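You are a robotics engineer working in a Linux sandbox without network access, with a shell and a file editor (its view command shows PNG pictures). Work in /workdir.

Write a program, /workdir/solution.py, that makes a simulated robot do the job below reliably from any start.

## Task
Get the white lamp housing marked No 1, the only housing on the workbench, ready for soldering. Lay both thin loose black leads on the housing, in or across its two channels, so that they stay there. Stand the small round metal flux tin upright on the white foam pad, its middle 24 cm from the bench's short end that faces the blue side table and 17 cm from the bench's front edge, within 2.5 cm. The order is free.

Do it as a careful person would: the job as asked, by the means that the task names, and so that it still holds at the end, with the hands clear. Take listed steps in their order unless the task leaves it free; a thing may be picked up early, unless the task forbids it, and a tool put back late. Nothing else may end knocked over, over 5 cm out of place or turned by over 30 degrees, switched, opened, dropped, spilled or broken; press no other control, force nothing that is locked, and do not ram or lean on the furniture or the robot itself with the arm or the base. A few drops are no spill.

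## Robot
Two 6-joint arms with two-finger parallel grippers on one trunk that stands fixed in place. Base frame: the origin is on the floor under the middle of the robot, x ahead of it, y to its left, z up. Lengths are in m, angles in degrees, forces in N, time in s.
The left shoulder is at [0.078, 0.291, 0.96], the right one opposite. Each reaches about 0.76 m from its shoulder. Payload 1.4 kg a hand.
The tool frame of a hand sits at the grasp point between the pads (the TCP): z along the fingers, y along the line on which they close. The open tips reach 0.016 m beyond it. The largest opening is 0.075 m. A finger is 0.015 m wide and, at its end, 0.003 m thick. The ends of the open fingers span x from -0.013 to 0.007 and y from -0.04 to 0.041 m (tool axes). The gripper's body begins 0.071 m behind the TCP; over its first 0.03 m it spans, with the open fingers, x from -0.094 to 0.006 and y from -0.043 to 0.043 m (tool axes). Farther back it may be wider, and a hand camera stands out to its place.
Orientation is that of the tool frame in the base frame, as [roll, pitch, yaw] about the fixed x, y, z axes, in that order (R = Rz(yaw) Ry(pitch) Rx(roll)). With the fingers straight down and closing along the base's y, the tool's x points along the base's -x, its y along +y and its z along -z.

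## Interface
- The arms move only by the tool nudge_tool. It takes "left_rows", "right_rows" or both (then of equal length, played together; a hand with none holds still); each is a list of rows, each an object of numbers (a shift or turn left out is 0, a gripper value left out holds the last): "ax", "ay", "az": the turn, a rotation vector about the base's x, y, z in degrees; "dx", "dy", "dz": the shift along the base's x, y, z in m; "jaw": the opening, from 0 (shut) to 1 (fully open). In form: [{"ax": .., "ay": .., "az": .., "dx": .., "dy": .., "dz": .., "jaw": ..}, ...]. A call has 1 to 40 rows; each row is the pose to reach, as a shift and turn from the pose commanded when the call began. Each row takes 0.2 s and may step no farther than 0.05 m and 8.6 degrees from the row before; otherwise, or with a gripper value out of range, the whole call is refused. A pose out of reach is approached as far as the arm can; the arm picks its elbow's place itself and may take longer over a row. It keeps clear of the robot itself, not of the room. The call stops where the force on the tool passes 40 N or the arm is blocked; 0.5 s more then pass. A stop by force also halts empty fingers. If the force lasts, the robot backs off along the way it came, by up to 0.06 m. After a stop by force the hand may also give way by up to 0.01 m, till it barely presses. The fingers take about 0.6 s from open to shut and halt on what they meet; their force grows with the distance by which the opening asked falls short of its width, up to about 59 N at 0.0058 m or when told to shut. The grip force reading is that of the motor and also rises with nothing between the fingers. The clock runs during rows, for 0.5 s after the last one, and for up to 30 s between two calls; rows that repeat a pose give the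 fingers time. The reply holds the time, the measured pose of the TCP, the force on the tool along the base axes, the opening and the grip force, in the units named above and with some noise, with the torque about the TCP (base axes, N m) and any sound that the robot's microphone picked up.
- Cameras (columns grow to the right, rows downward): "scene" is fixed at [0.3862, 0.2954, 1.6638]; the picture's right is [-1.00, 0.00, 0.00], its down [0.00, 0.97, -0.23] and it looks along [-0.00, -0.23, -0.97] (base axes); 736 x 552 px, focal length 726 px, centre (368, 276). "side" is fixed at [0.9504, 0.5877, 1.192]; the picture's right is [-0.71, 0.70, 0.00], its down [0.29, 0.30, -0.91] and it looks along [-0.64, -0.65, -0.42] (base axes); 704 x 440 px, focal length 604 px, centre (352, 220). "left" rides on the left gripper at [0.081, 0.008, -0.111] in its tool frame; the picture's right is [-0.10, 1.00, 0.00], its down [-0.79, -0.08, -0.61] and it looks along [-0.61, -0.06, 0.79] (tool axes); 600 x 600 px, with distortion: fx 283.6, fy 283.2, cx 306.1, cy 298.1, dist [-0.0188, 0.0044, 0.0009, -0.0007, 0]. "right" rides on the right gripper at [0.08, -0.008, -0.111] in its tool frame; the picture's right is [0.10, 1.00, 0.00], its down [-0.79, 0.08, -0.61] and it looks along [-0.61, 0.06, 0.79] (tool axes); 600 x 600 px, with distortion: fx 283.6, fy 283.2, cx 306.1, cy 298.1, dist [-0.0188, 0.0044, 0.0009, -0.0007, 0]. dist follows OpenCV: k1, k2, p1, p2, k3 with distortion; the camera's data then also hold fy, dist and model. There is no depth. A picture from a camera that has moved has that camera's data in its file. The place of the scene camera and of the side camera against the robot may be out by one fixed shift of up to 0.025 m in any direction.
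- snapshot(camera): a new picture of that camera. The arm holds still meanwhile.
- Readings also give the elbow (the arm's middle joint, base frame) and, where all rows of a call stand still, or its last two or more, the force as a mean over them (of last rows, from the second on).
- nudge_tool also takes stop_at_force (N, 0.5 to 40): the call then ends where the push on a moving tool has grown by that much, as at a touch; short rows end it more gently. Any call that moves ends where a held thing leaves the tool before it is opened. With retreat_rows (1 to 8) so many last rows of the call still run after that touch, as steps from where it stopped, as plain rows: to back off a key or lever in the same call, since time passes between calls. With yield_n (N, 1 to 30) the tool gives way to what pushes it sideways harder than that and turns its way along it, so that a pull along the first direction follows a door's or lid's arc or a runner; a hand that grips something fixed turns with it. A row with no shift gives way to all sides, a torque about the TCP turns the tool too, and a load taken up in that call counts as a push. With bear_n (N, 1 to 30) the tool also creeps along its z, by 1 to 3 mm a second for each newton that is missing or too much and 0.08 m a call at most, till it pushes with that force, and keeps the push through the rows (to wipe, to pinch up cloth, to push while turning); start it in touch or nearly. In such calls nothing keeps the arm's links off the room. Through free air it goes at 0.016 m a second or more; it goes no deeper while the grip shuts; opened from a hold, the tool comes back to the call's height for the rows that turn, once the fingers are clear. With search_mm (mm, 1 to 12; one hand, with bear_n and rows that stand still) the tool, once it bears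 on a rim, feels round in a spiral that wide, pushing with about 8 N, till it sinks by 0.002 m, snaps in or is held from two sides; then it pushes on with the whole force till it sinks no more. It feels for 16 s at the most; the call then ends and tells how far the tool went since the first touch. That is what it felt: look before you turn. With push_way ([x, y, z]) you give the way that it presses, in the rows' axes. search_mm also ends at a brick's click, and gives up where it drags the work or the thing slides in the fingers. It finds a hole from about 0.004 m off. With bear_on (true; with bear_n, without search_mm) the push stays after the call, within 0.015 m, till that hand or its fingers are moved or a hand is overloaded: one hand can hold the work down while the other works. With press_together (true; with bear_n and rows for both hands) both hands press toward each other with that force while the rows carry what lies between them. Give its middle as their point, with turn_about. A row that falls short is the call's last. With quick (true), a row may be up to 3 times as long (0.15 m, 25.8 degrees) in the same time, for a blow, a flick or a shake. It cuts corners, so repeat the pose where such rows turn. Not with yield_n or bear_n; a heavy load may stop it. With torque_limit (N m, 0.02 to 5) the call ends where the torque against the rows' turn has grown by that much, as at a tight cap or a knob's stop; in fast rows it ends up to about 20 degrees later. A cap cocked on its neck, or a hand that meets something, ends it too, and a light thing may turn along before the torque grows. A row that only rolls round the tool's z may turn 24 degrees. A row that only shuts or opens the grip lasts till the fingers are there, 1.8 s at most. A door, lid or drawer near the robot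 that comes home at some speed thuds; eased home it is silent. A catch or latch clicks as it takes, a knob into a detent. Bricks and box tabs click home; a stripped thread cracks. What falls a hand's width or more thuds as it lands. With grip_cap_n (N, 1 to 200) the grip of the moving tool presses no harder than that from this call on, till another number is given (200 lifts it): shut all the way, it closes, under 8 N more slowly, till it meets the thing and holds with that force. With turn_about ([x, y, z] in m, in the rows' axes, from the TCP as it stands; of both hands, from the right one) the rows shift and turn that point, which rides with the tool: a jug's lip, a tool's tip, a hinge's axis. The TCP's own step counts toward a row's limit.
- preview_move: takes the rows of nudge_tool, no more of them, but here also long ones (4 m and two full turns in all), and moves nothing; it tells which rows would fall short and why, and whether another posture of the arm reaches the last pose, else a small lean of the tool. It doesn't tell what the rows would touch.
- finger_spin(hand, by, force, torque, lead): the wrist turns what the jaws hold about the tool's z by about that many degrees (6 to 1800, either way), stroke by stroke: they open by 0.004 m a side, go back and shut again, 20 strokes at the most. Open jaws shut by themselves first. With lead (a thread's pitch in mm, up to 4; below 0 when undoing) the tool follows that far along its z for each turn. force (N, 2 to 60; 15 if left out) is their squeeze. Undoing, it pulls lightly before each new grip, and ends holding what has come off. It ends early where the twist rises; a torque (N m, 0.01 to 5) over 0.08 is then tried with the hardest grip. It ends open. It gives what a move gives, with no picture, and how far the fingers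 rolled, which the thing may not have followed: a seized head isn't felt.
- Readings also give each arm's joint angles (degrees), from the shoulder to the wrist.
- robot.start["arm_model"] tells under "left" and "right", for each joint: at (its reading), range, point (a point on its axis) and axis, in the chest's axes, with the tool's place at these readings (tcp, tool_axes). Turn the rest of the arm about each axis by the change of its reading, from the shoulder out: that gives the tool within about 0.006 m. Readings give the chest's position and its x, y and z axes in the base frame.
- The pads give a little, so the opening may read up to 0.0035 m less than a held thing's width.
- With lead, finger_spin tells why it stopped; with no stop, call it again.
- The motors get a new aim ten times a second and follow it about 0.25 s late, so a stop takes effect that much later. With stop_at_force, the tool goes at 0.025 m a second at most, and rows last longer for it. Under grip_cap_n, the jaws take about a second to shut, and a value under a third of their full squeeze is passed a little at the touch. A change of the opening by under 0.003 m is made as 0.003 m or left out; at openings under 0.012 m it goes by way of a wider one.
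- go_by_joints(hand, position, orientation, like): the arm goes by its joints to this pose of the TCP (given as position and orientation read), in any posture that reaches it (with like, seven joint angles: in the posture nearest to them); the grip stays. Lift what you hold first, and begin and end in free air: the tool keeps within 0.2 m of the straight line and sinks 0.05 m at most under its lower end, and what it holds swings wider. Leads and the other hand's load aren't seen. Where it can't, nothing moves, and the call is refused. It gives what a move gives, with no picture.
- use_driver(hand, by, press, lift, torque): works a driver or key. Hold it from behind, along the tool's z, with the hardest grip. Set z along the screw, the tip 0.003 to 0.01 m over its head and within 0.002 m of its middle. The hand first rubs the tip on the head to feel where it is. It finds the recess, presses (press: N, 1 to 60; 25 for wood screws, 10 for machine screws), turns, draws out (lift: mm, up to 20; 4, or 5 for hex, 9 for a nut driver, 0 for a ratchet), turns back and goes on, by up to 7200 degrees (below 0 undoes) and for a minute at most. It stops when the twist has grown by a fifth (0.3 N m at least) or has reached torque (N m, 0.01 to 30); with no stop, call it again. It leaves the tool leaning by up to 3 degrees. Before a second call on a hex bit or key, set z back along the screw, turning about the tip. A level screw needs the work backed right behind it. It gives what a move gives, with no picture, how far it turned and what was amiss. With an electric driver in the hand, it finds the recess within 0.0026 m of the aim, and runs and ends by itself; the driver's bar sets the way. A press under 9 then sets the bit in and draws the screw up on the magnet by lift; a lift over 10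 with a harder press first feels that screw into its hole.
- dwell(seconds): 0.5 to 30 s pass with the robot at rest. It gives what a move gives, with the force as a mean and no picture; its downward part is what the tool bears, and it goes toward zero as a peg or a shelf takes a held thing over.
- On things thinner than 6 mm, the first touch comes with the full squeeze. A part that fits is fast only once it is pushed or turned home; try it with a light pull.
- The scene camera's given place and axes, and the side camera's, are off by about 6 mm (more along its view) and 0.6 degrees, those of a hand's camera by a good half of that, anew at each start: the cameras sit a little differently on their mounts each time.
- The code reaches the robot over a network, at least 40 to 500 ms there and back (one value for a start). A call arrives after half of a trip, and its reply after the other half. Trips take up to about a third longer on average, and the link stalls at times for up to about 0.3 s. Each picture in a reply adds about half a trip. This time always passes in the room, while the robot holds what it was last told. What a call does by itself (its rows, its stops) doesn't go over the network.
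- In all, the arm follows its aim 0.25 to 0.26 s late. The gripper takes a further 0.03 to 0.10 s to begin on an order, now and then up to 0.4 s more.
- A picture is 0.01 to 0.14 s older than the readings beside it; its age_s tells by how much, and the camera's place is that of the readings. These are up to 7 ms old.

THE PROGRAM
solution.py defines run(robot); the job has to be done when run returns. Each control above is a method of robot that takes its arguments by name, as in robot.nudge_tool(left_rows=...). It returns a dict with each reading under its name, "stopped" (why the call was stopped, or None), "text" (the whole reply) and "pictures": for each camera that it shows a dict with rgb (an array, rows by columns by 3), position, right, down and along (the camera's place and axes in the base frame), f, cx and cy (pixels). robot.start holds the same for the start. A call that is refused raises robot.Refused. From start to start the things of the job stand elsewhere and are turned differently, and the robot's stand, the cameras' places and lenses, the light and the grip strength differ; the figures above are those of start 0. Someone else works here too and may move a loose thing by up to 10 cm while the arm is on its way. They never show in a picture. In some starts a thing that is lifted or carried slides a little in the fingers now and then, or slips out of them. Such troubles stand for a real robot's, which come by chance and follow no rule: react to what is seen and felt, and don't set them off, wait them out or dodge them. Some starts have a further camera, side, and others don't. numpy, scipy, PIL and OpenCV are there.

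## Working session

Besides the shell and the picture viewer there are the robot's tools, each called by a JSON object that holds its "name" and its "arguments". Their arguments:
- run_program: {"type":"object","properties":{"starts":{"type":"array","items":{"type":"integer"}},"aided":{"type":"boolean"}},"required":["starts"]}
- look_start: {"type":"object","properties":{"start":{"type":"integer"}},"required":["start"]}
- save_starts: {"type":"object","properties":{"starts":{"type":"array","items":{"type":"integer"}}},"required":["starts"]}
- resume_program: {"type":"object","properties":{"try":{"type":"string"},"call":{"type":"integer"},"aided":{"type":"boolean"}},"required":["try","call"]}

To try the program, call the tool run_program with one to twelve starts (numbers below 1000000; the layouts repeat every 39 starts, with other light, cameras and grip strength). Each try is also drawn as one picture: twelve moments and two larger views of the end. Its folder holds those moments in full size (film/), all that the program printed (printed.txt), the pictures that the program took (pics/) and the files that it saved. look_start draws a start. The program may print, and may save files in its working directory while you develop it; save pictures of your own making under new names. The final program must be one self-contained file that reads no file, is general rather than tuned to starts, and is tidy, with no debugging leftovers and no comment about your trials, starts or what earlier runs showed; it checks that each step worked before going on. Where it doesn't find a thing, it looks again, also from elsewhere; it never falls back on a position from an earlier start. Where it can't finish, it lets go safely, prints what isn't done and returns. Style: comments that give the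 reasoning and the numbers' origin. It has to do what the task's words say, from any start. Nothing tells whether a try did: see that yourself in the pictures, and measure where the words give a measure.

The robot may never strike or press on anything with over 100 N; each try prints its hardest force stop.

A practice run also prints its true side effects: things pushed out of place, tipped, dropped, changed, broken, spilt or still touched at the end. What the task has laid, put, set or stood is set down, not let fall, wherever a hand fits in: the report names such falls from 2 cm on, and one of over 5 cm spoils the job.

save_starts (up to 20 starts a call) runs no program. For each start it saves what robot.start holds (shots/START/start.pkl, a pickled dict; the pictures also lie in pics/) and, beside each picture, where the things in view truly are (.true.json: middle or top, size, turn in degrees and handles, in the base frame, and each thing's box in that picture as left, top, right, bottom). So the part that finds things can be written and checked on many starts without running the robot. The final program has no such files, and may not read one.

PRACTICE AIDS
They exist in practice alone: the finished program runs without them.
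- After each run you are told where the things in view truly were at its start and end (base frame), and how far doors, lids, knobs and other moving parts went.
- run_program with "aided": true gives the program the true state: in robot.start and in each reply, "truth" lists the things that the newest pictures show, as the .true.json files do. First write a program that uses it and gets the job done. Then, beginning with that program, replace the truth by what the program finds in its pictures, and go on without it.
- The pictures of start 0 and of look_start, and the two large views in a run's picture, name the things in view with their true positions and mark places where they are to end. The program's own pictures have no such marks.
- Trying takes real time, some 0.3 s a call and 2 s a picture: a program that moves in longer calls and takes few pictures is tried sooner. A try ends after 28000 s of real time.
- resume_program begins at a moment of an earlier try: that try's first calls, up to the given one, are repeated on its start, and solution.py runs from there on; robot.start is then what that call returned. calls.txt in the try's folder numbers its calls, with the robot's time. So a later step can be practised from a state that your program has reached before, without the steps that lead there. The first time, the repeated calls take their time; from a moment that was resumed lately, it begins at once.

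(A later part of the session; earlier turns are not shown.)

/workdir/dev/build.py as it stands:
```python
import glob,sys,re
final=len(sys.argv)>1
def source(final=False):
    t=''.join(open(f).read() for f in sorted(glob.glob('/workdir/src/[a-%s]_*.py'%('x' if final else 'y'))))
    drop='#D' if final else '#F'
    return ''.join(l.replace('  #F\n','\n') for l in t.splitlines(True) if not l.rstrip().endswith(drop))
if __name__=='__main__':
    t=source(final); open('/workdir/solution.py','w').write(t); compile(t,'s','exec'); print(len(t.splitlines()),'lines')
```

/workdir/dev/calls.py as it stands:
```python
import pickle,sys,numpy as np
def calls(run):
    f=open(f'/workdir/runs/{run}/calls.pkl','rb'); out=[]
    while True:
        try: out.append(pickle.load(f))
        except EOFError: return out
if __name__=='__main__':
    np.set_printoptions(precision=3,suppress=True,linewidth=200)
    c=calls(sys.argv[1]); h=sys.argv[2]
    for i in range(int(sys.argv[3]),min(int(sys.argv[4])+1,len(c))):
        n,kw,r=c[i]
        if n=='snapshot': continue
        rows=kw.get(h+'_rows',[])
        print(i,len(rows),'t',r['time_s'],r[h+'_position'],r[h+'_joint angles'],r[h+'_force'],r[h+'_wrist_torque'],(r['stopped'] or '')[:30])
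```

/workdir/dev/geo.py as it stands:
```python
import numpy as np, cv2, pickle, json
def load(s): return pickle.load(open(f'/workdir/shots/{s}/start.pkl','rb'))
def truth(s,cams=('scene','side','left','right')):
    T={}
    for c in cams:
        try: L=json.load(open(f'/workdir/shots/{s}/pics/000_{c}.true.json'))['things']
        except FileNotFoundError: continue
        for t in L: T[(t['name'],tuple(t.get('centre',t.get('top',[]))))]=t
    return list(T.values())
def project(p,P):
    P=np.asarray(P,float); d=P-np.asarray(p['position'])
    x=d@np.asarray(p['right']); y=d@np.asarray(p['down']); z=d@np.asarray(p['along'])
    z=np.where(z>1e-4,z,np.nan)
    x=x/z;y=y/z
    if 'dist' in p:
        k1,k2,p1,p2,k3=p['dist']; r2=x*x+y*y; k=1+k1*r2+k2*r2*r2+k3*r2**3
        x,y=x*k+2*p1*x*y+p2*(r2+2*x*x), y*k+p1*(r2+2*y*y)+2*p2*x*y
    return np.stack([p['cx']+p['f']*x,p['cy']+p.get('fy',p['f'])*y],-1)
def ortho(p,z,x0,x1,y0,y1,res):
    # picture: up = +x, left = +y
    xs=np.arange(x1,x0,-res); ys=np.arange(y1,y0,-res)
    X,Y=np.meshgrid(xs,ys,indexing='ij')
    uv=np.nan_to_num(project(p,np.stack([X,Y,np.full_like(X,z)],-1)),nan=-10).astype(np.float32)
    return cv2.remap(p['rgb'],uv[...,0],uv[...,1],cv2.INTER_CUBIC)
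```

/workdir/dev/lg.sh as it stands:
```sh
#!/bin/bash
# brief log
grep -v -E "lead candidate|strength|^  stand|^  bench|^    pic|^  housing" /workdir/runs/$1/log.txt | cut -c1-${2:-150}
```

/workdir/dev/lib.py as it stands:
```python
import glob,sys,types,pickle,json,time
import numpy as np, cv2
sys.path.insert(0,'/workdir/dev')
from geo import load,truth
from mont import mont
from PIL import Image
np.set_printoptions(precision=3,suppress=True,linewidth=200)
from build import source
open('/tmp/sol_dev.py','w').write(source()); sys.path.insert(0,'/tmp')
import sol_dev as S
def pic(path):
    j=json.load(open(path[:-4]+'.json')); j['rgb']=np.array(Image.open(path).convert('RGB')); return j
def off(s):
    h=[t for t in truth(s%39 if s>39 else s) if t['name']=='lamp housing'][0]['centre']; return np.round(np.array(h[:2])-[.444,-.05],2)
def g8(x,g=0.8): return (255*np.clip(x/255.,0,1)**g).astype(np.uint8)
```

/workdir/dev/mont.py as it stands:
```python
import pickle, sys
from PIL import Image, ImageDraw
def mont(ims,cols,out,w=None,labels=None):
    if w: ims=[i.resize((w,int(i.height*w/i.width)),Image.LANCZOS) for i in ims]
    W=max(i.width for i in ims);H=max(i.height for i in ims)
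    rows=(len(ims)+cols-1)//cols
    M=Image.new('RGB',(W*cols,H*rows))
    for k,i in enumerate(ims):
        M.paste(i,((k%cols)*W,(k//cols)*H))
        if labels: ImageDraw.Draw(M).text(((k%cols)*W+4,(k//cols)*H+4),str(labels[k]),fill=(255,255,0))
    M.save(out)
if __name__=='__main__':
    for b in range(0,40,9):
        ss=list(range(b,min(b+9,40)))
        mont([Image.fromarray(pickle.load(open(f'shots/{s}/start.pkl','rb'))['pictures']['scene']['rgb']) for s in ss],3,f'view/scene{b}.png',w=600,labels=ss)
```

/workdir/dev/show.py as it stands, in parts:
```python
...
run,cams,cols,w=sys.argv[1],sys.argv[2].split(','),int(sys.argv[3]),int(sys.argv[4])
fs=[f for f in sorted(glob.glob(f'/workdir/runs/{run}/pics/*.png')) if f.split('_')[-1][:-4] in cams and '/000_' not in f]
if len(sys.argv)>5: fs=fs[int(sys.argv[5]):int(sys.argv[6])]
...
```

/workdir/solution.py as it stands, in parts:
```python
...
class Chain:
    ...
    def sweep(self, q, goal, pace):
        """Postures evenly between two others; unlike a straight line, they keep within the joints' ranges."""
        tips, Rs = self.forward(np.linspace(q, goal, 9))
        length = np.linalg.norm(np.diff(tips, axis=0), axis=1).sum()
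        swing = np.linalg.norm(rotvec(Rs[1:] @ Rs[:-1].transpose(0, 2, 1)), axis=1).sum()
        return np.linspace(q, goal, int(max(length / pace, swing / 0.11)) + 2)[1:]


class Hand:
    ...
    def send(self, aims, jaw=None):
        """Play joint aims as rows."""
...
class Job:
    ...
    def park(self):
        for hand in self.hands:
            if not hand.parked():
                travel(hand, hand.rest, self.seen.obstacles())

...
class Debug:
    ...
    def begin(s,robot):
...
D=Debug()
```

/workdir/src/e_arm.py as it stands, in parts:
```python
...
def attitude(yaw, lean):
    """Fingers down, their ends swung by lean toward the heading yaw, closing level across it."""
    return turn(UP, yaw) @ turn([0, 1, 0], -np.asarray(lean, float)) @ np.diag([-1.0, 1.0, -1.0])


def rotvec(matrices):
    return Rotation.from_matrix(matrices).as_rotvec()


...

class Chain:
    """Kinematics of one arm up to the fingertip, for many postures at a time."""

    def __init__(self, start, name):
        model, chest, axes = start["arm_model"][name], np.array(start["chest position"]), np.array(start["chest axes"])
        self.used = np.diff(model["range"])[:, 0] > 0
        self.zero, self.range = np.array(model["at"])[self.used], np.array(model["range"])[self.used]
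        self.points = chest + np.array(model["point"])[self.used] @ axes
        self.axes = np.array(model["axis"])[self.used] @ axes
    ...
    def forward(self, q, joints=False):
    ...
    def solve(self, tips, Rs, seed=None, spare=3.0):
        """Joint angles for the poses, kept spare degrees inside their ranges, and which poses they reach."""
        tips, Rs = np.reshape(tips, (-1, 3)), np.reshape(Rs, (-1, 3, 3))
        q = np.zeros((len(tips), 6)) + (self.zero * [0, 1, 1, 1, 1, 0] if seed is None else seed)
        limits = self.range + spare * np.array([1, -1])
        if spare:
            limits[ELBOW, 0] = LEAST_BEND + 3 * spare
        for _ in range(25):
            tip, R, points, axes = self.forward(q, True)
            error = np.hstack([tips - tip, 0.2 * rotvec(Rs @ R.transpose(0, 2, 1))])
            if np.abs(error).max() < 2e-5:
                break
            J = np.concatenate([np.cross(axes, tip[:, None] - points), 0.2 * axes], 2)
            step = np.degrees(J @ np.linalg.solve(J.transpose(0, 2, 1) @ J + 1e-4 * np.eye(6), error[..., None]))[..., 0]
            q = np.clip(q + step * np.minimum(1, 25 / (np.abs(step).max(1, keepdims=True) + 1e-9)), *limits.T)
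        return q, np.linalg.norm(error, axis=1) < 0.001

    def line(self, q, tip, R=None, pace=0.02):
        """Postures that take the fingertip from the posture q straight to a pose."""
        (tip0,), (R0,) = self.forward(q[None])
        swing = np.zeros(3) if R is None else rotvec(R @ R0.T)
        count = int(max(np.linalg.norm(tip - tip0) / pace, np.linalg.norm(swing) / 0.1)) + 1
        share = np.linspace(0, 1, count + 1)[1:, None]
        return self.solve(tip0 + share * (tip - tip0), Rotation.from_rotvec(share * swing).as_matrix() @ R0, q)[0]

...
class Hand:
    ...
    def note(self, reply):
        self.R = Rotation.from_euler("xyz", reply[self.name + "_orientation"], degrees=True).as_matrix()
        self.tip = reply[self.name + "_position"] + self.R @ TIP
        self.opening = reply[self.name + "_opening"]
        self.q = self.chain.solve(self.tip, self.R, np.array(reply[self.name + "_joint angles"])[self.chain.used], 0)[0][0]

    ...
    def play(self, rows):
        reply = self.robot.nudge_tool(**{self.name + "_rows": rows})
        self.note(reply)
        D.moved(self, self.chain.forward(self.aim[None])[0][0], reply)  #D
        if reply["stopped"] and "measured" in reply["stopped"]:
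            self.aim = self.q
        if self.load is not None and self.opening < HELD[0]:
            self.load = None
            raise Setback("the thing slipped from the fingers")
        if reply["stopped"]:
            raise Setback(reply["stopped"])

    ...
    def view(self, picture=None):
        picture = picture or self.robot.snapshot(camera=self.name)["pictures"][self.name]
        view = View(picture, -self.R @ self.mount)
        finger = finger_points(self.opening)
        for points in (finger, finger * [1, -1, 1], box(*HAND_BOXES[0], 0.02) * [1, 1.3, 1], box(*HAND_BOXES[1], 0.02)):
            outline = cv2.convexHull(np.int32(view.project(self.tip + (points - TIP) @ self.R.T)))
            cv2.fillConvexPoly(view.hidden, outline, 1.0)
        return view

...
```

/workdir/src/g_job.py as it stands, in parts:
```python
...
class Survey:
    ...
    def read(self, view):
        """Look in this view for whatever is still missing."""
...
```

View /workdir/runs/012_start28/film.png

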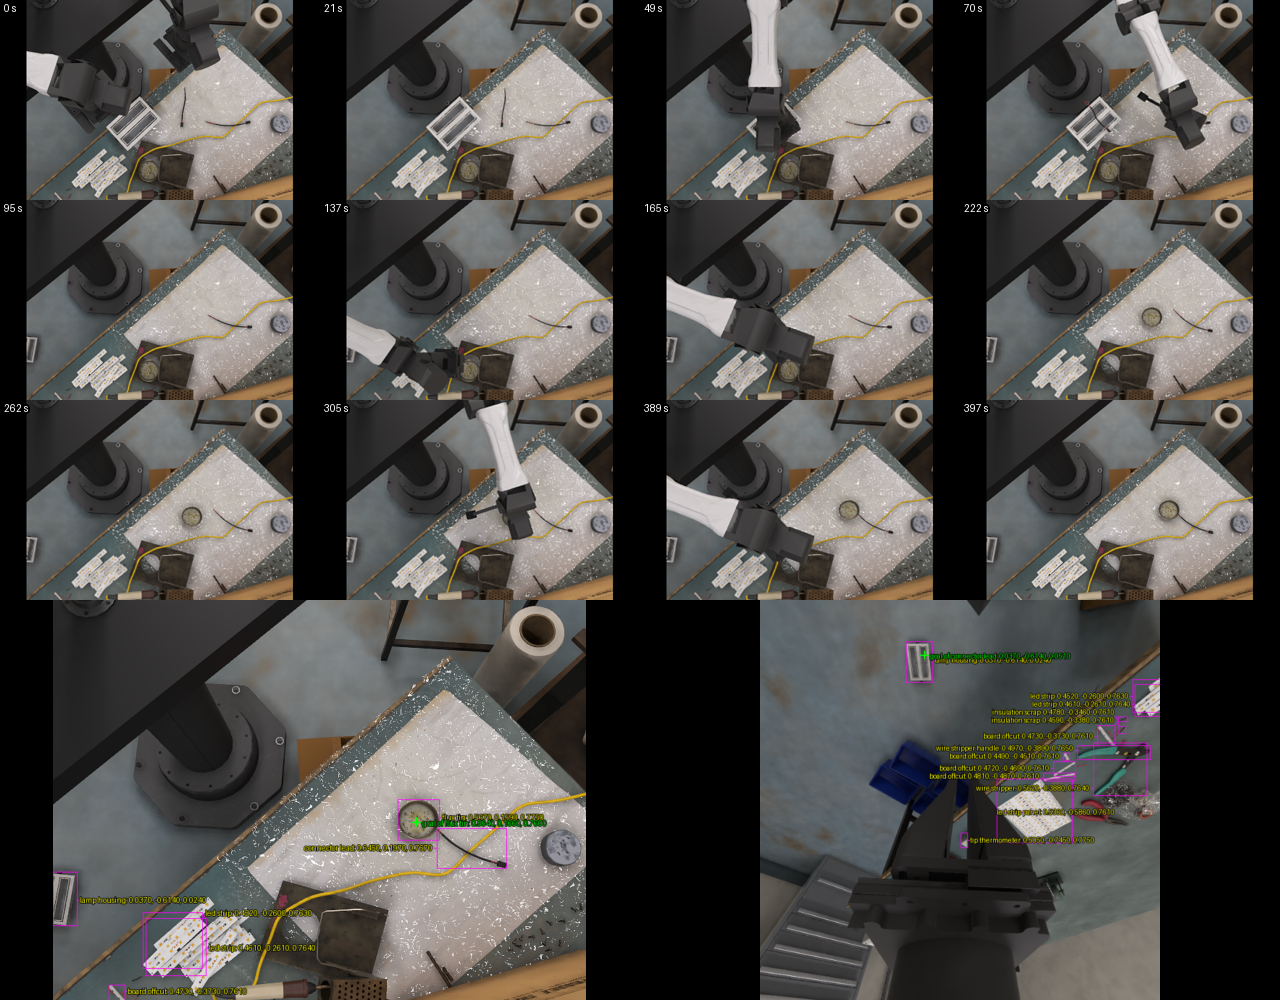

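```bash
cd /workdir; grep mount runs/012_start28/log.txt;  grep -A14 "^tin plan" runs/012_start28/log.txt | grep -E "tin plan|tin fit|at depth|gripped|pic" | awk '/pic/{p=$2; next} /gripped/{print $0, "peek", p; next} {print}' | cut -c1-110; ls runs/012_start28/pics | grep png | tr '\n' ' ' | cut -c1-1500
```

```text
mount left [-0.0058 -0.0019 0.0034]
mount right [0.0049 -0.0001 0.0022]
tin plan 3.185 right 1 (48, 46) [0.5514 0.1469 0.785] (48, 46)
  tin fit [0.5481 -0.132 0.8292 0. -6.6244 -14.5342] 0.7052
  tin fit [0.5563 -0.1335 0.8195 0. 14.9681 -8.9255] 0.6585
tin plan 3.281 right -1 (-18, 46) [0.5514 0.1469 0.785] (27, 46)
  tin fit [0.5872 -0.1019 0.8045 0. 0.328 -2.6079] 0.6863
  tin fit [0.5833 -0.1011 0.8046 0. 0.9889 -1.8013] 0.7127
  tin fit [0.584 -0.1013 0.8034 0. -0.0166 -1.223] 0.6949
tin plan 0.0016 left -1 (-120, 19) [0.5514 0.1469 0.785] (-120, 19)
  tin fit [0.5575 0.089 0.7932 0. -2.752 -3.1966] 0.709
  tin fit [0.548 0.0936 0.7883 0. -1.0383 -4.0547] 0.5962
  tin fit [0.5492 0.0928 0.7902 0. -1.3461 -2.9514] 0.6854
tin plan 0.0016 left 1 (72, 19) [0.5514 0.1469 0.785] (72, 19)
  tin fit [0.5514 0.0875 0.7929 0. -1.337 -3.7895] 0.654
  tin fit [0.5506 0.0898 0.7905 0. -1.68 -3.9529] 0.6748
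  tin fit [0.5491 0.0918 0.7915 0. -2.4434 -3.7753] 0.6709
tin plan 0.0016 left -1 (-24, 19) [0.5514 0.1469 0.785] (-24, 19)
  tin fit [0.5544 0.0876 0.8009 0. 0.6987 2.0088] 0.6539
  tin fit [0.5529 0.0893 0.7968 0. 0.6432 1.6997] 0.6535
  tin fit [0.5514 0.0909 0.7904 0. -4.791 -3.3647] 0.6272
000_left.png 000_right.png 000_scene.png 000_side.png 004_left.png 005_right.png 006_scene.png 009_left.png 012_scene.png 013_scene.png 016_left.png 018_left.png 027_left.png 040_scene.png 043_left.png 045_left.png 055_left.png 067_scene.png 068_side.png 071_left.png 073_left.png 077_right.png 080_right.png 082_scene.png 085_right.png 087_right.png 089_right.png 091_right.png 099_scene.png 100_side.png 103_left.png 105_left.png 109_right.png 111_right.png 113_scene.png 115_right.png 118_right.png 120_right.png 122_right.png 126_right.png 137_scene.png 138_side.png 140_left.png 142_left.png 146_right.png 148_right.png 151_scene.png 153_left.png 156_left.png 158_left.png 160_left.png 167_scene.png 168_side.png 170_left.png 172_left.png 176_right.png 178_right.png 180_scene.png 182_left.png 184_left.png 186_left.png 188_left.png 195_scene.png 196_side.png 198_left.png 200_left.png 204_right.png 206_right.png 208_scene.png 210_left.png 212_left.png 214_left.png 216_left.png 220_left.png 231_scene.png 232_side.png 234_left.png 236_left.png 240_right.png 242_right.png 244_scene.png 
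```

```bash
cd /workdir; python3 - <<'E'
import sys; sys.path.insert(0,'dev')
from mont import mont
from PIL import Image
fs='085_right 087_right 089_right 091_right 156_left 158_left 160_left 188_left'.split()
mont([Image.open(f'runs/012_start28/pics/{f}.png').crop((100,30,500,430)) for f in fs],4,'view/a.png',w=340,labels=fs)
E
dev/lg.sh 012_start28 | grep -A16 "^tin plan" | head -44 | cut -c1-130 | grep -v travel
```

```text
tin plan 3.185 right 1 (48, 46) [0.5514 0.1469 0.785] (48, 46)
      #67 t129 r [0.5363 -0.125 0.8943] aim [-0.002 0.003 -0.004] F [-6. -1. 0.] op 0.0214 
       miss [-1. -1. -6.] elbow 96
  tin candidate [0.6 -0.0984] 0.5524 0.9955
  tin candidate [0.5659 -0.1051] 0.459 0.707
  tin fit [0.5481 -0.132 0.8292 0. -6.6244 -14.5342] 0.7052
      #69 t132 r [0.5226 -0.122 0.8724] aim [0. 0.002 0.004] F [6. -0. -1.] op 0.0214 
       miss [-1. -1. 0.] elbow 103
  tin fit [0.5563 -0.1335 0.8195 0. 14.9681 -8.9255] 0.6585
      #71 t134 r [0.5359 -0.1129 0.8352] aim [0.002 0.003 -0.003] F [-6. -2. 0.] op 0.0214 
       miss [0. -1. -0.] elbow 102
  tin fit [0.5599 -0.1296 0.8102 0. 13.968 -10.1386] 0.659
      #73 t136 r [0.5385 -0.1084 0.7988] aim [-0.004 0. -0.007] F [-1. -2. 2.] op 0.0214 
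       miss [-1. -0. -3.] elbow 103
  at depth [-0.0011 -0. -0.0027]
      #75 t137 r [0.5389 -0.1082 0.7989] aim [-0.005 -0. -0.008] F [-1. 0. 1.] op 0 
--
tin plan 3.281 right -1 (-18, 46) [0.5514 0.1469 0.785] (27, 46)
      #93 t179 r [0.5439 -0.1456 0.8979] aim [-0.002 -0.004 -0.007] F [4. 1. 2.] op 0.021 
       miss [-0. 4. -2.] elbow 91
  tin candidate [0.6043 -0.1002] 0.4865 1
  tin fit [0.5872 -0.1019 0.8045 0. 0.328 -2.6079] 0.6863
      #95 t183 r [0.5679 -0.13 0.8515] aim [0.003 0.006 -0.001] F [-5. -4. 0.] op 0.021 
       miss [-1. -4. -2.] elbow 87
  tin fit [0.5833 -0.1011 0.8046 0. 0.9889 -1.8013] 0.7127
      #97 t185 r [0.573 -0.1279 0.8152] aim [-0.002 0. -0.007] F [-2. -2. 2.] op 0.021 
       miss [-2. 1. -3.] elbow 88
  tin fit [0.584 -0.1013 0.8034 0. -0.0166 -1.223] 0.6949
      #99 t186 r [0.5759 -0.1305 0.7932] aim [-0.004 -0.002 -0.01] F [-0. 1. 2.] op 0.021 
       miss [1. -2. -0.] elbow 89
  at depth [0.0006 -0.0016 -0.0001]
      #101 t187 r [0.5783 -0.1306 0.7944] aim [-0.006 -0.002 -0.011] F [-1. 0. 2.] op 0.0042 
  gripped 0.0042
--
tin plan 0.0016 left -1 (-120, 19) [0.5514 0.1469 0.785] (-120, 19)
      #126 t244 l [0.5825 0.0949 0.8522] aim [-0.05 0.015 -0.002] F [3. -2. -4.] op 0.0212 
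       miss [51. -18. 11.] elbow 29
  tin candidate [0.5554 0.0832] 0.5925 0.9643
  tin fit [0.5575 0.089 0.7932 0. -2.752 -3.1966] 0.709
      #128 t248 l [0.5228 0.1169 0.7764] aim [-0.01 0.002 0.011] F [8. -4. -3.] op 0.0212 
       miss [3. -2. -19.] elbow 38
```

View /workdir/view/a.png

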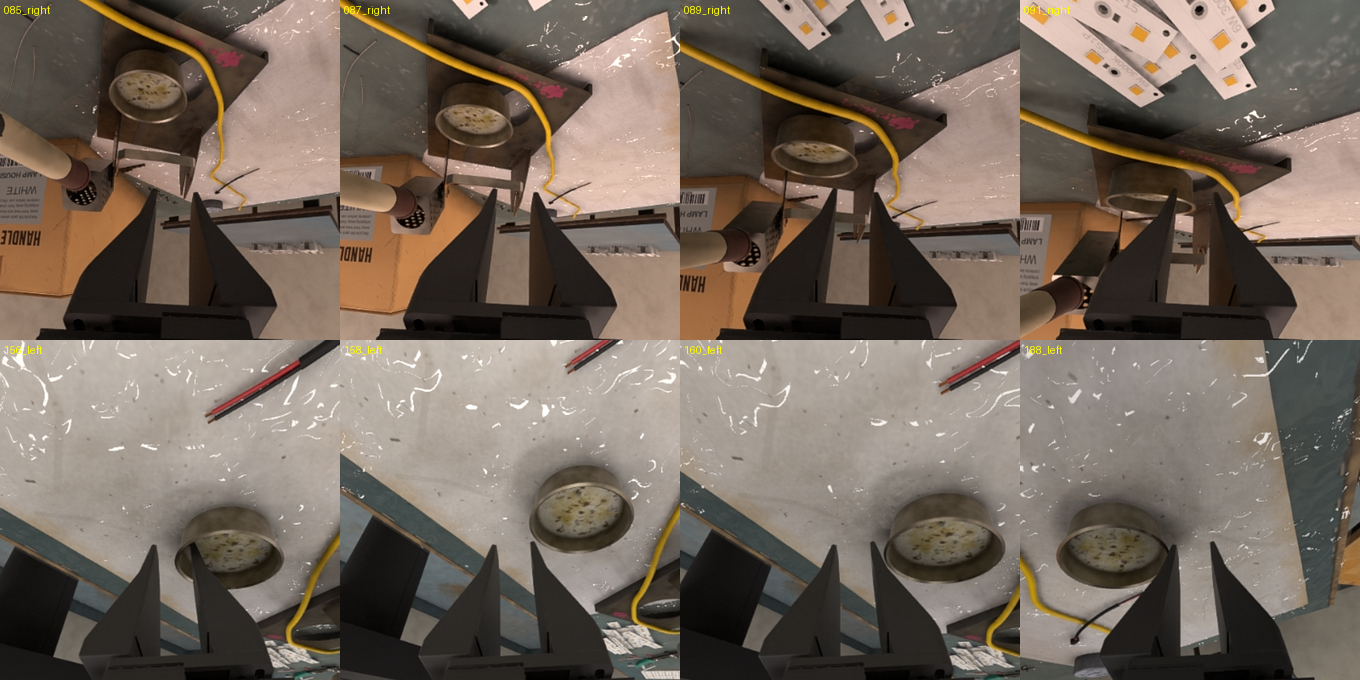

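```bash
cd /workdir; python3 - <<'E'
p='src/e_arm.py'; t=open(p).read()
a=t.index('        for _ in range(25):'); b=t.index('    def line(')
t=t[:a]+'''        q = np.clip(q, *limits.T)
        for _ in range(30):
            tip, R, points, axes = self.forward(q, True)
            error = np.hstack([tips - tip, 0.06 * rotvec(Rs @ R.transpose(0, 2, 1))])
            J = np.concatenate([np.cross(axes, tip[:, None] - points), 0.06 * axes], 2)
            step = descent(J, error)
            held = (q <= limits[:, 0]) & (step < 0) | (q >= limits[:, 1]) & (step > 0)
            if held.any():
                step = descent(J * ~held[..., None], error)
            largest = np.abs(step).max(1, keepdims=True)
            q = np.clip(q + step * 25 / np.maximum(largest, 25), *limits.T)
            if largest.max() < 0.005:
                break
        return q, np.linalg.norm(error, axis=1) < 0.0005

'''+t[b:]
t=t.replace('''class Chain:''','''def descent(J, error):
    """Damped least-squares joint steps in degrees; each row of J is one joint's effect."""
    return np.degrees(np.linalg.solve(J @ J.transpose(0, 2, 1) + 2e-5 * np.eye(6), J @ error[..., None]))[..., 0]


class Chain:''')
open(p,'w').write(t)
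E
cat > dev/replay.py <<'E'
from lib import *
from calls import calls
import re,os
class FakeRobot: pass
def shots(run):
    """yield n, camera, picture, hand (state at the time), following log lines"""
    c=calls(run); d=f'/workdir/runs/{run}'
    fs=[f for f in sorted(glob.glob(d+'/pics/*.png')) if '/000_' not in f]
    L=open(d+'/log.txt').read().splitlines()
    r=FakeRobot(); r.start=c[0][2]; H={h:S.Hand(r,h) for h in('left','right')}
    for l in L:
        if l.startswith('mount'): H[l.split()[1]].mount=vec(l)
    k=0
    for n,(name,kw,rep) in enumerate(c):
        if name=='nudge_tool':
            for h in H:
                if h+'_rows' in kw: H[h].note(rep)
        if name=='snapshot':
            cam=kw['camera']; f=fs[k]; k+=1; assert cam in f
            i=L.index(f'    pic #{n} {cam}'); j=i+1
            while j<len(L) and not L[j].startswith(('    pic','      #')): j+=1
            def get(f=f,p=rep['pictures'][cam]): return {**p,'rgb':np.array(Image.open(f).convert('RGB'))}
            yield n,cam,get,H.get(cam),L[i+1:j]
def vec(l,k=0): return np.array([float(x) for x in re.findall(r'\[([^\]]*)\]',l)[k].split()])
E
cd dev; python3 - <<'E'
from replay import *
import time
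r=FakeRobot(); r.start=load(0); h=S.Hand(r,'left'); ch=h.chain
R=S.attitude(23.,31.)
for dx in (0,0.02,0.04,0.06):
  for z in (0.762,0.80,0.86):
    tip=np.array([0.6128+dx,0.133,z]); q,ok=ch.solve(tip,R); t,R2=ch.forward(q)
    print(dx,z,ok,q[0].round(0),((t[0]-tip)*1000).round(1),np.degrees(np.linalg.norm(S.rotvec(R2[0]@R.T))).round(1))
print(h.rest)
# collect tin views
T=[]
for d in sorted(glob.glob('/workdir/runs/01[012]_*')):
    run=os.path.basename(d); seq=[]
    for n,cam,get,hand,ls in shots(run):
        f=[l for l in ls if l.startswith('  tin fit')]
        if f: T.append(dict(run=run,n=n,view=hand.view(get()),tip=hand.tip,R=hand.R,pose=vec(f[0]),value=float(f[0].split()[-1])))
print(len(T)); 
for t in T: t['view']=t['view'].__dict__; t['view']['rgb']=t['view']['rgb'].astype(np.uint8); t['view']['hidden']=t['view']['hidden'].astype(np.uint8)
pickle.dump(T,open('tinviews.pkl','wb'))
E
```

```text
0 0.762 [ True] [ 20.  67.  49.  41. 111.  39.] [-0.  0. -0.] 0.0
0 0.8 [ True] [ 20.  65.  45.  47. 111.  39.] [-0.  0. -0.] 0.0
0 0.86 [False] [ 20.  64.  33.  59. 111.  39.] [-0.1  0.1 -0. ] 0.6
0.02 0.762 [ True] [ 20.  75.  33.  48. 110.  38.] [-0.1  0.  -0. ] 0.3
0.02 0.8 [False] [ 20.  71.  33.  51. 110.  38.] [-0.3  0.1 -0.1] 1.4
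0.02 0.86 [False] [ 20.  64.  33.  54. 110.  37.] [-0.9  0.4 -0.3] 4.2
0.04 0.762 [False] [ 19.  75.  33.  43. 110.  37.] [-1.   0.4 -0.1] 4.2
0.04 0.8 [False] [ 19.  71.  33.  46. 110.  36.] [-1.2  0.4 -0.2] 5.2
0.04 0.86 [False] [ 19.  65.  33.  50. 110.  36.] [-1.7  0.7 -0.5] 7.9
0.06 0.762 [False] [ 18.  76.  33.  38. 109.  35.] [-1.9  0.7 -0.2] 8.2
0.06 0.8 [False] [ 18.  72.  33.  41. 109.  35.] [-2.1  0.8 -0.3] 9.1
0.06 0.86 [False] [ 18.  66.  33.  44. 109.  34.] [-2.6  1.  -0.7] 11.7
[-55.669  14.76   79.784  85.     90.004  -3.664]
80
```

```bash
cd /workdir; python3 dev/calls.py 012_start28 left 126 132; python3 - <<'E'
import sys,glob,os,re; sys.path.insert(0,'dev')
from calls import calls
for d in sorted(glob.glob('runs/012_*')):
    c=calls(os.path.basename(d))
    for i,(n,kw,r) in enumerate(c):
        ls=[l for l in r['text'].splitlines() if not re.match(r'(time_s|left_|right_|chest|left joints|right joints|stops so far)',l)]
        if ls and n=='nudge_tool':
            h='left' if 'left_rows' in kw else 'right'
            print(d[9:],i,len(kw[h+'_rows']),r[h+'_joint angles'],[l[:250] for l in ls])
E
grep -B1 "miss" runs/012_start17/log.txt | grep -B1 -E "miss \[.*[0-9][0-9]\." | cut -c1-110 | grep -v "^--" | head -30
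```

```text
126 31 t 244.0 [0.5787, 0.0959, 0.8688] [20.1, 65.3, 0.0, 29.5, 75.7, 71.0, -100.6] [3.1, -1.9, -4.4] [-0.41, -1.21, 0.05] 
128 5 t 247.5 [0.5235, 0.1162, 0.7935] [20.2, 69.0, 0.0, 38.4, 79.0, 71.2, -100.2] [7.6, -3.9, -3.0] [-0.27, -0.76, 0.03] 
130 3 t 249.4 [0.5129, 0.114, 0.8221] [20.9, 63.7, 0.0, 42.4, 80.1, 71.3, -99.3] [11.0, -4.7, -1.7] [-0.07, -0.31, 0.07] 
132 4 t 251.1 [0.502, 0.1161, 0.7946] [21.1, 64.9, 0.0, 46.5, 77.4, 71.3, -99.2] [3.1, 0.0, 0.4] [0.0, 0.05, 0.04] 
start17 96 1 [1.6, 75.3, 0.0, 33.6, 56.0, 43.3, -64.2] ["left hand out of reach, approached as far as the arm can: row 1 (row 1: the arm can't take that pose from this posture; short by 0.0 m and 5.0 degrees)"]
start28 43 22 [53.7, 44.9, 0.0, 69.1, 46.1, 111.8, 41.8] ['heard: thud, thud, thud']
start28 110 1 [42.3, 73.9, 0.0, 35.4, 25.2, 101.4, 12.2] ['right hand out of reach, approached as far as the arm can: row 1 (row 1: the arm is stretched; short by 0.0 m and 4.0 degrees)']
      #37 t66 l [0.5925 0.1566 0.7664] aim [-0.032 0.008 -0.049] F [3. -1. 12.] op 0.0304 
       miss [31. -5. 44.] elbow 29
      #39 t68 l [0.5914 0.1543 0.7639] aim [-0.026 0.005 -0.056] F [-2. 2. 19.] op 0.0304 
       miss [21. -5. 46.] elbow 29
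      #46 t74 l [0.5854 0.1622 0.768] aim [-0.015 0.006 0.025] F [2. -2. 2.] op 0.0211 
       miss [19. -2. -16.] elbow 38
      #47 t79 l [0.1862 0.5457 0.9645] aim [0.032 -0.006 0.037] F [0. 1. -0.] op 0.0209 
       miss [-35. 4. -34.] elbow 86
      #49 t88 l [0.5947 0.1504 0.8118] aim [0.018 -0.005 0.021] F [-2. 0. 1.] op 0.031 
       miss [-17. 1. -15.] elbow 38
      #51 t90 l [0.5857 0.1519 0.7656] aim [-0.03 0.005 -0.05] F [-4. 0. 14.] op 0.0308 
       miss [27. -5. 45.] elbow 30
      #53 t92 l [0.5865 0.1507 0.7635] aim [-0.02 0.002 -0.054] F [-6. 3. 20.] op 0.0306 
       miss [15. -3. 44.] elbow 29
      #60 t98 l [0.5843 0.1568 0.7663] aim [-0.035 0.011 0.012] F [10. -2. 9.] op 0.0211 
       miss [34. -5. -8.] elbow 36
      #61 t104 l [0.1746 0.5472 0.9518] aim [0.043 -0.008 0.05] F [2. 3. -0.] op 0.0209 
       miss [-47. 5. -47.] elbow 87
      #63 t114 l [0.5833 0.1407 0.7908] aim [0.025 -0.004 0.021] F [1. -1. 0.] op 0.026 
       miss [-24. 1. -26.] elbow 35
      #65 t115 l [0.5753 0.1483 0.7668] aim [-0.004 0.012 -0.043] F [2. 1. 11.] op 0.0255 
       miss [5. -10. 38.] elbow 31
      #67 t117 l [0.5766 0.1471 0.7645] aim [-0.006 0.015 -0.053] F [2. 1. 21.] op 0.0253 
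       miss [2. -11. 43.] elbow 30
      #74 t124 l [0.5717 0.1491 0.7685] aim [-0.026 0.006 0.019] F [11. -2. 5.] op 0.0211 
       miss [25. -2. -16.] elbow 38
      #75 t129 l [0.1915 0.5533 0.9569] aim [0.026 -0.014 0.045] F [3. 6. 2.] op 0.0209 
       miss [-30. 11. -42.] elbow 84
      #77 t141 l [0.5934 0.1795 0.8019] aim [0.012 -0.007 0.015] F [2. 0. 2.] op 0.031 
       miss [-16. 5. -25.] elbow 47
```

```bash
cd /workdir; python3 - <<'E'
import sys,glob,os,re; sys.path.insert(0,'dev')
from calls import calls
import numpy as np
for d in sorted(glob.glob('runs/01[012]_*')):
    c=calls(os.path.basename(d)); last=None
    for i,(n,kw,r) in enumerate(c):
        if n=='nudge_tool':
            h='left' if 'left_rows' in kw else 'right'
            q=r[h+'_joint angles']; T=np.linalg.norm(r[h+'_wrist_torque'])
            if (T>0.6 or (abs(q[6])>62 and q[4]>70)) and (last is None or abs(q[4]-last[4])+abs(q[6]-last[6])>6 or T>0.6):
                print(d[5:],i,h[0],q,r[h+'_position'][2],'T %.2f'%T,r[h+'_force']); last=q
E
sed -n 150,158p runs/012_start28/calls.txt | cut -c1-150
```

```text
011_start15 11 l [12.2, 52.9, 0.0, 59.3, 72.9, 105.6, 108.2] 0.8363 T 0.09 [-7.3, 2.5, -0.4]
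011_start15 84 l [10.7, 52.9, 0.0, 56.0, 77.5, 72.1, -110.3] 0.8517 T 0.06 [-6.3, 1.3, -0.2]
011_start15 86 l [12.1, 54.6, 0.0, 60.8, 70.9, 72.0, -109.0] 0.8168 T 0.10 [3.7, -0.2, 1.6]
011_start15 94 l [8.4, 74.7, 0.0, 19.6, 81.3, 71.3, -81.0] 0.8253 T 0.05 [0.6, -0.7, -0.5]
011_start15 98 l [8.7, 72.6, 0.0, 28.7, 74.7, 71.3, -80.9] 0.805 T 0.07 [-2.5, 0.9, -0.1]
011_start15 105 l [8.7, 74.7, 0.0, 18.3, 82.8, 71.3, -80.9] 0.8313 T 0.11 [-4.7, 1.6, -0.4]
011_start17 37 l [8.7, 75.0, 0.0, 26.2, 75.1, 54.7, -64.8] 0.8062 T 0.10 [11.5, -1.5, -2.6]
011_start21 76 l [15.0, 57.5, 0.0, 46.4, 81.3, 71.3, -106.0] 0.8557 T 0.06 [-3.8, 1.5, -0.6]
011_start21 78 l [15.7, 57.7, 0.0, 55.1, 72.3, 71.3, -105.5] 0.8162 T 0.06 [1.5, 1.5, 2.0]
011_start21 84 l [13.5, 59.0, 0.0, 51.1, 76.3, 71.0, -107.8] 0.8238 T 0.04 [-8.0, 0.3, -1.0]
011_start24 81 l [7.6, 74.8, 0.0, 21.4, 83.1, 71.1, -88.1] 0.8168 T 0.07 [-6.2, 0.3, -0.1]
011_start24 86 l [7.5, 72.7, 0.0, 28.8, 77.0, 70.9, -88.0] 0.803 T 0.05 [-13.4, 0.6, -1.0]
012_start28 126 l [20.1, 65.3, 0.0, 29.5, 75.7, 71.0, -100.6] 0.8688 T 1.28 [3.1, -1.9, -4.4]
012_start28 128 l [20.2, 69.0, 0.0, 38.4, 79.0, 71.2, -100.2] 0.7935 T 0.81 [7.6, -3.9, -3.0]
012_start28 137 l [21.2, 64.1, 0.0, 35.6, 78.2, 71.2, -99.3] 0.8481 T 1.26 [-18.2, 6.1, -4.6]
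012_start28 152 l [28.4, 62.2, 0.0, 34.7, 79.5, 109.1, 100.6] 0.8688 T 0.57 [-5.5, 3.6, -3.4]
012_start28 154 l [26.1, 67.1, 0.0, 33.9, 78.5, 108.9, 98.6] 0.8299 T 1.09 [-16.4, 8.8, -4.1]
012_start28 158 l [24.6, 63.5, 0.0, 48.0, 74.1, 108.9, 96.9] 0.7993 T 0.10 [8.4, -4.7, 1.0]
012_start28 163 l [24.7, 61.4, 0.0, 40.7, 80.7, 109.1, 97.1] 0.8483 T 0.47 [-4.8, 2.9, -2.9]
012_start49 11 l [16.7, 64.1, 0.0, 37.8, 82.9, 59.5, -100.3] 0.8442 T 0.09 [-0.4, 0.2, 0.3]
012_start49 13 l [15.4, 64.8, 0.0, 46.6, 74.8, 59.5, -101.8] 0.8003 T 0.05 [1.2, -0.4, 3.7]
012_start49 21 l [15.6, 63.8, 0.0, 44.0, 80.1, 59.9, -101.0] 0.8206 T 0.04 [-6.0, 0.4, -1.9]
012_start54 11 l [12.6, 53.3, 0.0, 57.4, 74.1, 106.3, 106.6] 0.8418 T 0.11 [3.7, -1.4, 1.9]
150 289.9 s nudge_tool
151 290.0 s snapshot
152 297.6 s nudge_tool
153 297.6 s snapshot
154 300.3 s nudge_tool
155 300.4 s snapshot
156 302.0 s nudge_tool
157 302.1 s snapshot
158 303.5 s nudge_tool
```

```bash
cd /workdir; python3 dev/build.py >/dev/null; cat >> solution.py <<'E'


def run(robot):
    robot = D.begin(robot)
    job = Job(robot); job.park(); h = job.hands[0]; f = open('scan.txt','w')
    for j5 in (90, 70, 110):
        row = []
        for roll in (-110, -90, -70, -45, 0, 45, 70, 90, 110):
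            for pitch in (65, 85):
                q = np.array([-10., 35, 55, pitch, j5, roll])
                try:
                    h.send(h.chain.sweep(h.aim, q, 0.04))
                except Setback as e:
                    print(e)
            r = robot.dwell(seconds=0.5)
            row.append('%d:%.0f/%.2f' % (roll, r['left_joint angles'][4], np.linalg.norm(r['left_wrist_torque'])))
            if j5 == 70 and roll in (-90, -110): robot.snapshot(camera='side'); robot.snapshot(camera='scene')
            h.send(h.chain.sweep(h.aim, q - [0, 0, 0, 20, 0, 0], 0.04))
        print(j5, *row, file=f, flush=True)
E
```

```text
(no output)
```

{"name": "run_program", "arguments": {"starts": [28]}}

```text
start 28: the program ran to its end; ended at 172 s after 114 calls; force stops 0; side effects: none; picture: runs/013_start28/film.png
truly, at the start (base frame, m): connector lead middle [0.504, 0.106, 0.767], turned 156.0 degrees; lamp housing middle [0.444, -0.05, 0.786], turned -88.0 degrees; connector lead middle [0.635, 0.182, 0.766], turned -130.0 degrees; flux tin middle [0.582, -0.109, 0.783], turned -70.0 degrees; white foam pad top [0.56, 0.21, 0.762], turned -90.0 degrees; led strip middle [0.443, -0.23, 0.761], turned -90.0 degrees; led strip middle [0.492, -0.196, 0.761], turned 87.0 degrees; led strip middle [0.478, -0.222, 0.762], turned -91.0 degrees; led strip middle [0.487, -0.217, 0.766], turned -90.0 degrees; led strip middle [0.452, -0.26, 0.763], turned 94.0 degrees; led strip middle [0.478, -0.248, 0.766], turned -90.0 degrees; led strip middle [0.461, -0.261, 0.764], turned -88.0 degrees; led strip middle [0.503, -0.222, 0.763], turned 89.0 degrees; led strip middle [0.516, -0.219, 0.761], turned -90.0 degrees; led strip middle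 [0.526, -0.216, 0.763], turned -92.0 degrees; led strip middle [0.518, -0.231, 0.765], turned 106.0 degrees
truly, at the end (base frame, m): connector lead middle [0.504, 0.106, 0.767], turned 156.0 degrees; lamp housing middle [0.444, -0.05, 0.786], turned -88.0 degrees; connector lead middle [0.635, 0.182, 0.766], turned -130.0 degrees; flux tin middle [0.582, -0.109, 0.783], turned -70.0 degrees; white foam pad top [0.56, 0.21, 0.762], turned -90.0 degrees; steel bench block middle [0.752, 0.301, 0.773], turned -90.0 degrees; board offcut middle [0.449, -0.451, 0.761], turned 173.0 degrees; board offcut middle [0.472, -0.469, 0.761], turned -96.0 degrees; board offcut middle [0.481, -0.487, 0.761], turned -124.0 degrees; screw middle [0.84, 0.262, 0.762], turned -35.0 degrees; screw middle [0.836, 0.25, 0.762], turned 15.0 degrees; board offcut middle [0.473, -0.373, 0.761], turned -176.0 degrees; wire stripper handle middle [0.497, -0.389, 0.765], turned to -0.0 degrees (shut 38.0, open 0.0); insulation scrap middle [0.459, -0.338, 0.761], turned -107.0 degrees; screw middle [0.836, 0.222, 0.762], turned 45.0 degrees; screw middle [0.823, 0.205, 0.762], turned 15.0 degrees
truly, parts that move: wire stripper handle turns from 38 (shut) to 0 (open) degrees: -0 at the start, -0 to -0 on the way, -0 at the end
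```

```bash
cd /workdir; python3 dev/build.py; cat runs/013_start28/scan.txt
```

```text
1140 lines
90 -110:83/0.23 -90:84/0.23 -70:83/0.30 -45:84/0.18 0:84/0.19 45:84/0.13 70:84/0.18 90:83/0.21 110:83/0.26
70 -110:84/0.36 -90:84/0.29 -70:84/0.12 -45:84/0.26 0:84/0.26 45:84/0.26 70:84/0.19 90:84/0.19 110:84/0.16
110 -110:83/0.37 -90:83/0.23 -70:83/0.32 -45:83/0.25 0:83/0.19 45:83/0.18 70:83/0.15 90:83/0.17 110:83/0.27
```

```bash
cd /workdir; python3 - <<'E'
import sys; sys.path.insert(0,'dev')
from calls import calls
import numpy as np
c=calls('012_start28'); 
for r in c[126][1]['left_rows'][-9:]: print({k:round(v,3) for k,v in r.items()})
print(c[126][2]['text'][:520])
E
cat > solution.py <<'E'
def run(robot):
    robot.snapshot(camera='side'); robot.snapshot(camera='scene')
    for k in range(3):
        r = robot.dwell(seconds=2)
        print(r['left_position'], r['left_joint angles'], r['left_force'], r['left_wrist_torque'])
    r = robot.nudge_tool(left_rows=[dict(dx=-0.02 * k, dz=0.0) for k in (1, 2, 3)])
    print(r['left_position'], r['left_joint angles'], r['left_force'], r['left_wrist_torque'])
E
```

```text
{'dx': 0.298, 'dy': -0.257, 'dz': -0.11, 'ax': -10.904, 'ay': -16.209, 'az': -128.502, 'jaw': 0.28}
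{'dx': 0.304, 'dy': -0.281, 'dz': -0.115, 'ax': -11.63, 'ay': -17.373, 'az': -134.484, 'jaw': 0.28}
{'dx': 0.308, 'dy': -0.306, 'dz': -0.121, 'ax': -12.386, 'ay': -18.607, 'az': -140.445, 'jaw': 0.28}
{'dx': 0.311, 'dy': -0.331, 'dz': -0.127, 'ax': -13.176, 'ay': -19.915, 'az': -146.382, 'jaw': 0.28}
{'dx': 0.313, 'dy': -0.357, 'dz': -0.132, 'ax': -13.852, 'ay': -21.38, 'az': -152.315, 'jaw': 0.28}
{'dx': 0.314, 'dy': -0.383, 'dz': -0.138, 'ax': -14.111, 'ay': -23.157, 'az': -158.288, 'jaw': 0.28}
{'dx': 0.315, 'dy': -0.41, 'dz': -0.143, 'ax': -14.322, 'ay': -25.071, 'az': -164.242, 'jaw': 0.28}
{'dx': 0.306, 'dy': -0.435, 'dz': -0.156, 'ax': -17.04, 'ay': -25.928, 'az': -169.779, 'jaw': 0.28}
{'dx': 0.309, 'dy': -0.436, 'dz': -0.14, 'ax': -14.463, 'ay': -27.148, 'az': -170.178, 'jaw': 0.28}
time_s: 244.0
left_position: [0.5787, 0.0959, 0.8688]
left_orientation: [166.7, 16.6, 55.8]
left_force: [3.1, -1.9, -4.4]
left_wrist_torque: [-0.41, -1.21, 0.05]
left_opening: 0.0212
left_grasp_force: 0.1
left_joint angles: [20.1, 65.3, 0.0, 29.5, 75.7, 71.0, -100.6]
left_elbow: [0.3041, 0.2112, 1.07]
right_position: [0.2204, -0.5475, 1.0122]
right_orientation: [-179.8, 0.1, 127.7]
right_force: [2.9, -4.0, 1.8]
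right_wrist_torque: [-0.03, 0.06, 0.02]
right_opening: 0.0097
right_grasp_force: 0.2
right_joint angles: 
```

{"name": "resume_program", "arguments": {"try": "012_start28", "call": 126}}

```text
start 28: the program ran to its end; ended at 253 s after 6 calls; force stops 0; side effects: pigtail on the floor; lamp housing was pushed out of place; picture: runs/014_start28/film.png
truly, at the start (base frame, m): connector lead middle [0.504, 0.106, 0.767], turned 156.0 degrees; lamp housing middle [0.444, -0.05, 0.786], turned -88.0 degrees; connector lead middle [0.635, 0.182, 0.766], turned -130.0 degrees; flux tin middle [0.582, -0.109, 0.783], turned -70.0 degrees; white foam pad top [0.56, 0.21, 0.762], turned -90.0 degrees; led strip middle [0.443, -0.23, 0.761], turned -90.0 degrees; led strip middle [0.492, -0.196, 0.761], turned 87.0 degrees; led strip middle [0.478, -0.222, 0.762], turned -91.0 degrees; led strip middle [0.487, -0.217, 0.766], turned -90.0 degrees; led strip middle [0.452, -0.26, 0.763], turned 94.0 degrees; led strip middle [0.478, -0.248, 0.766], turned -90.0 degrees; led strip middle [0.461, -0.261, 0.764], turned -88.0 degrees; led strip middle [0.503, -0.222, 0.763], turned 89.0 degrees; led strip middle [0.516, -0.219, 0.761], turned -90.0 degrees; led strip middle [0.526, -0.216, 0.763], turned -92.0 degrees; led strip middle [0.518, -0.231, 0.765], turned 106.0 degrees
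truly, at the end (base frame, m): connector lead middle [0.804, -0.102, 0.004], turned 159.0 degrees; lamp housing middle [0.037, -0.614, 0.024], turned -47.0 degrees; connector lead middle [0.641, 0.198, 0.766], turned -160.0 degrees; flux tin middle [0.547, 0.101, 0.773], turned -15.0 degrees; white foam pad top [0.56, 0.21, 0.762], turned -90.0 degrees; soldering iron stand middle [0.617, -0.079, 0.821], turned -57.0 degrees; soldering iron cord middle [0.603, 0.172, 0.652]; drill bit middle [0.759, 0.026, 0.764], turned -9.0 degrees; soldering iron middle [0.626, -0.15, 0.861], turned 52.0 degrees; broken drill bit middle [0.773, 0.031, 0.764], turned -7.0 degrees; screw middle [0.808, 0.145, 0.762], turned -77.0 degrees; steel bench block middle [0.752, 0.301, 0.773], turned -90.0 degrees; led strip middle [0.492, -0.196, 0.761], turned 87.0 degrees; screw middle [0.812, 0.157, 0.762], turned -75.0 degrees; screw middle [0.817, 0.143, 0.762], turned 35.0 degrees; screw middle [0.82, 0.168, 0.762], turned 55.0 degrees
truly, parts that move: wire stripper handle turns from 38 (shut) to 0 (open) degrees: -0 at the start, -0 to -0 on the way, -0 at the end
[0.5764, 0.0968, 0.8647] [20.1, 65.7, 0.0, 29.5, 76.2, 71.0, -100.6] [3.5, -1.6, -4.8] [-0.38, -1.23, 0.06]
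[0.5764, 0.0968, 0.8648] [20.1, 65.7, 0.0, 29.5, 76.2, 71.0, -100.6] [3.3, -2.0, -3.7] [-0.39, -1.19, 0.03]
[0.5763, 0.0968, 0.865] [20.1, 65.7, 0.0, 29.6, 76.2, 71.0, -100.6] [1.8, -1.9, -3.5] [-0.4, -1.21, 0.06]
[0.4708, 0.1145, 0.8616] [22.6, 44.3, 0.0, 69.1, 68.7, 71.0, -98.4] [10.3, -2.7, -0.1] [0.05, 0.05, -0.04]
```

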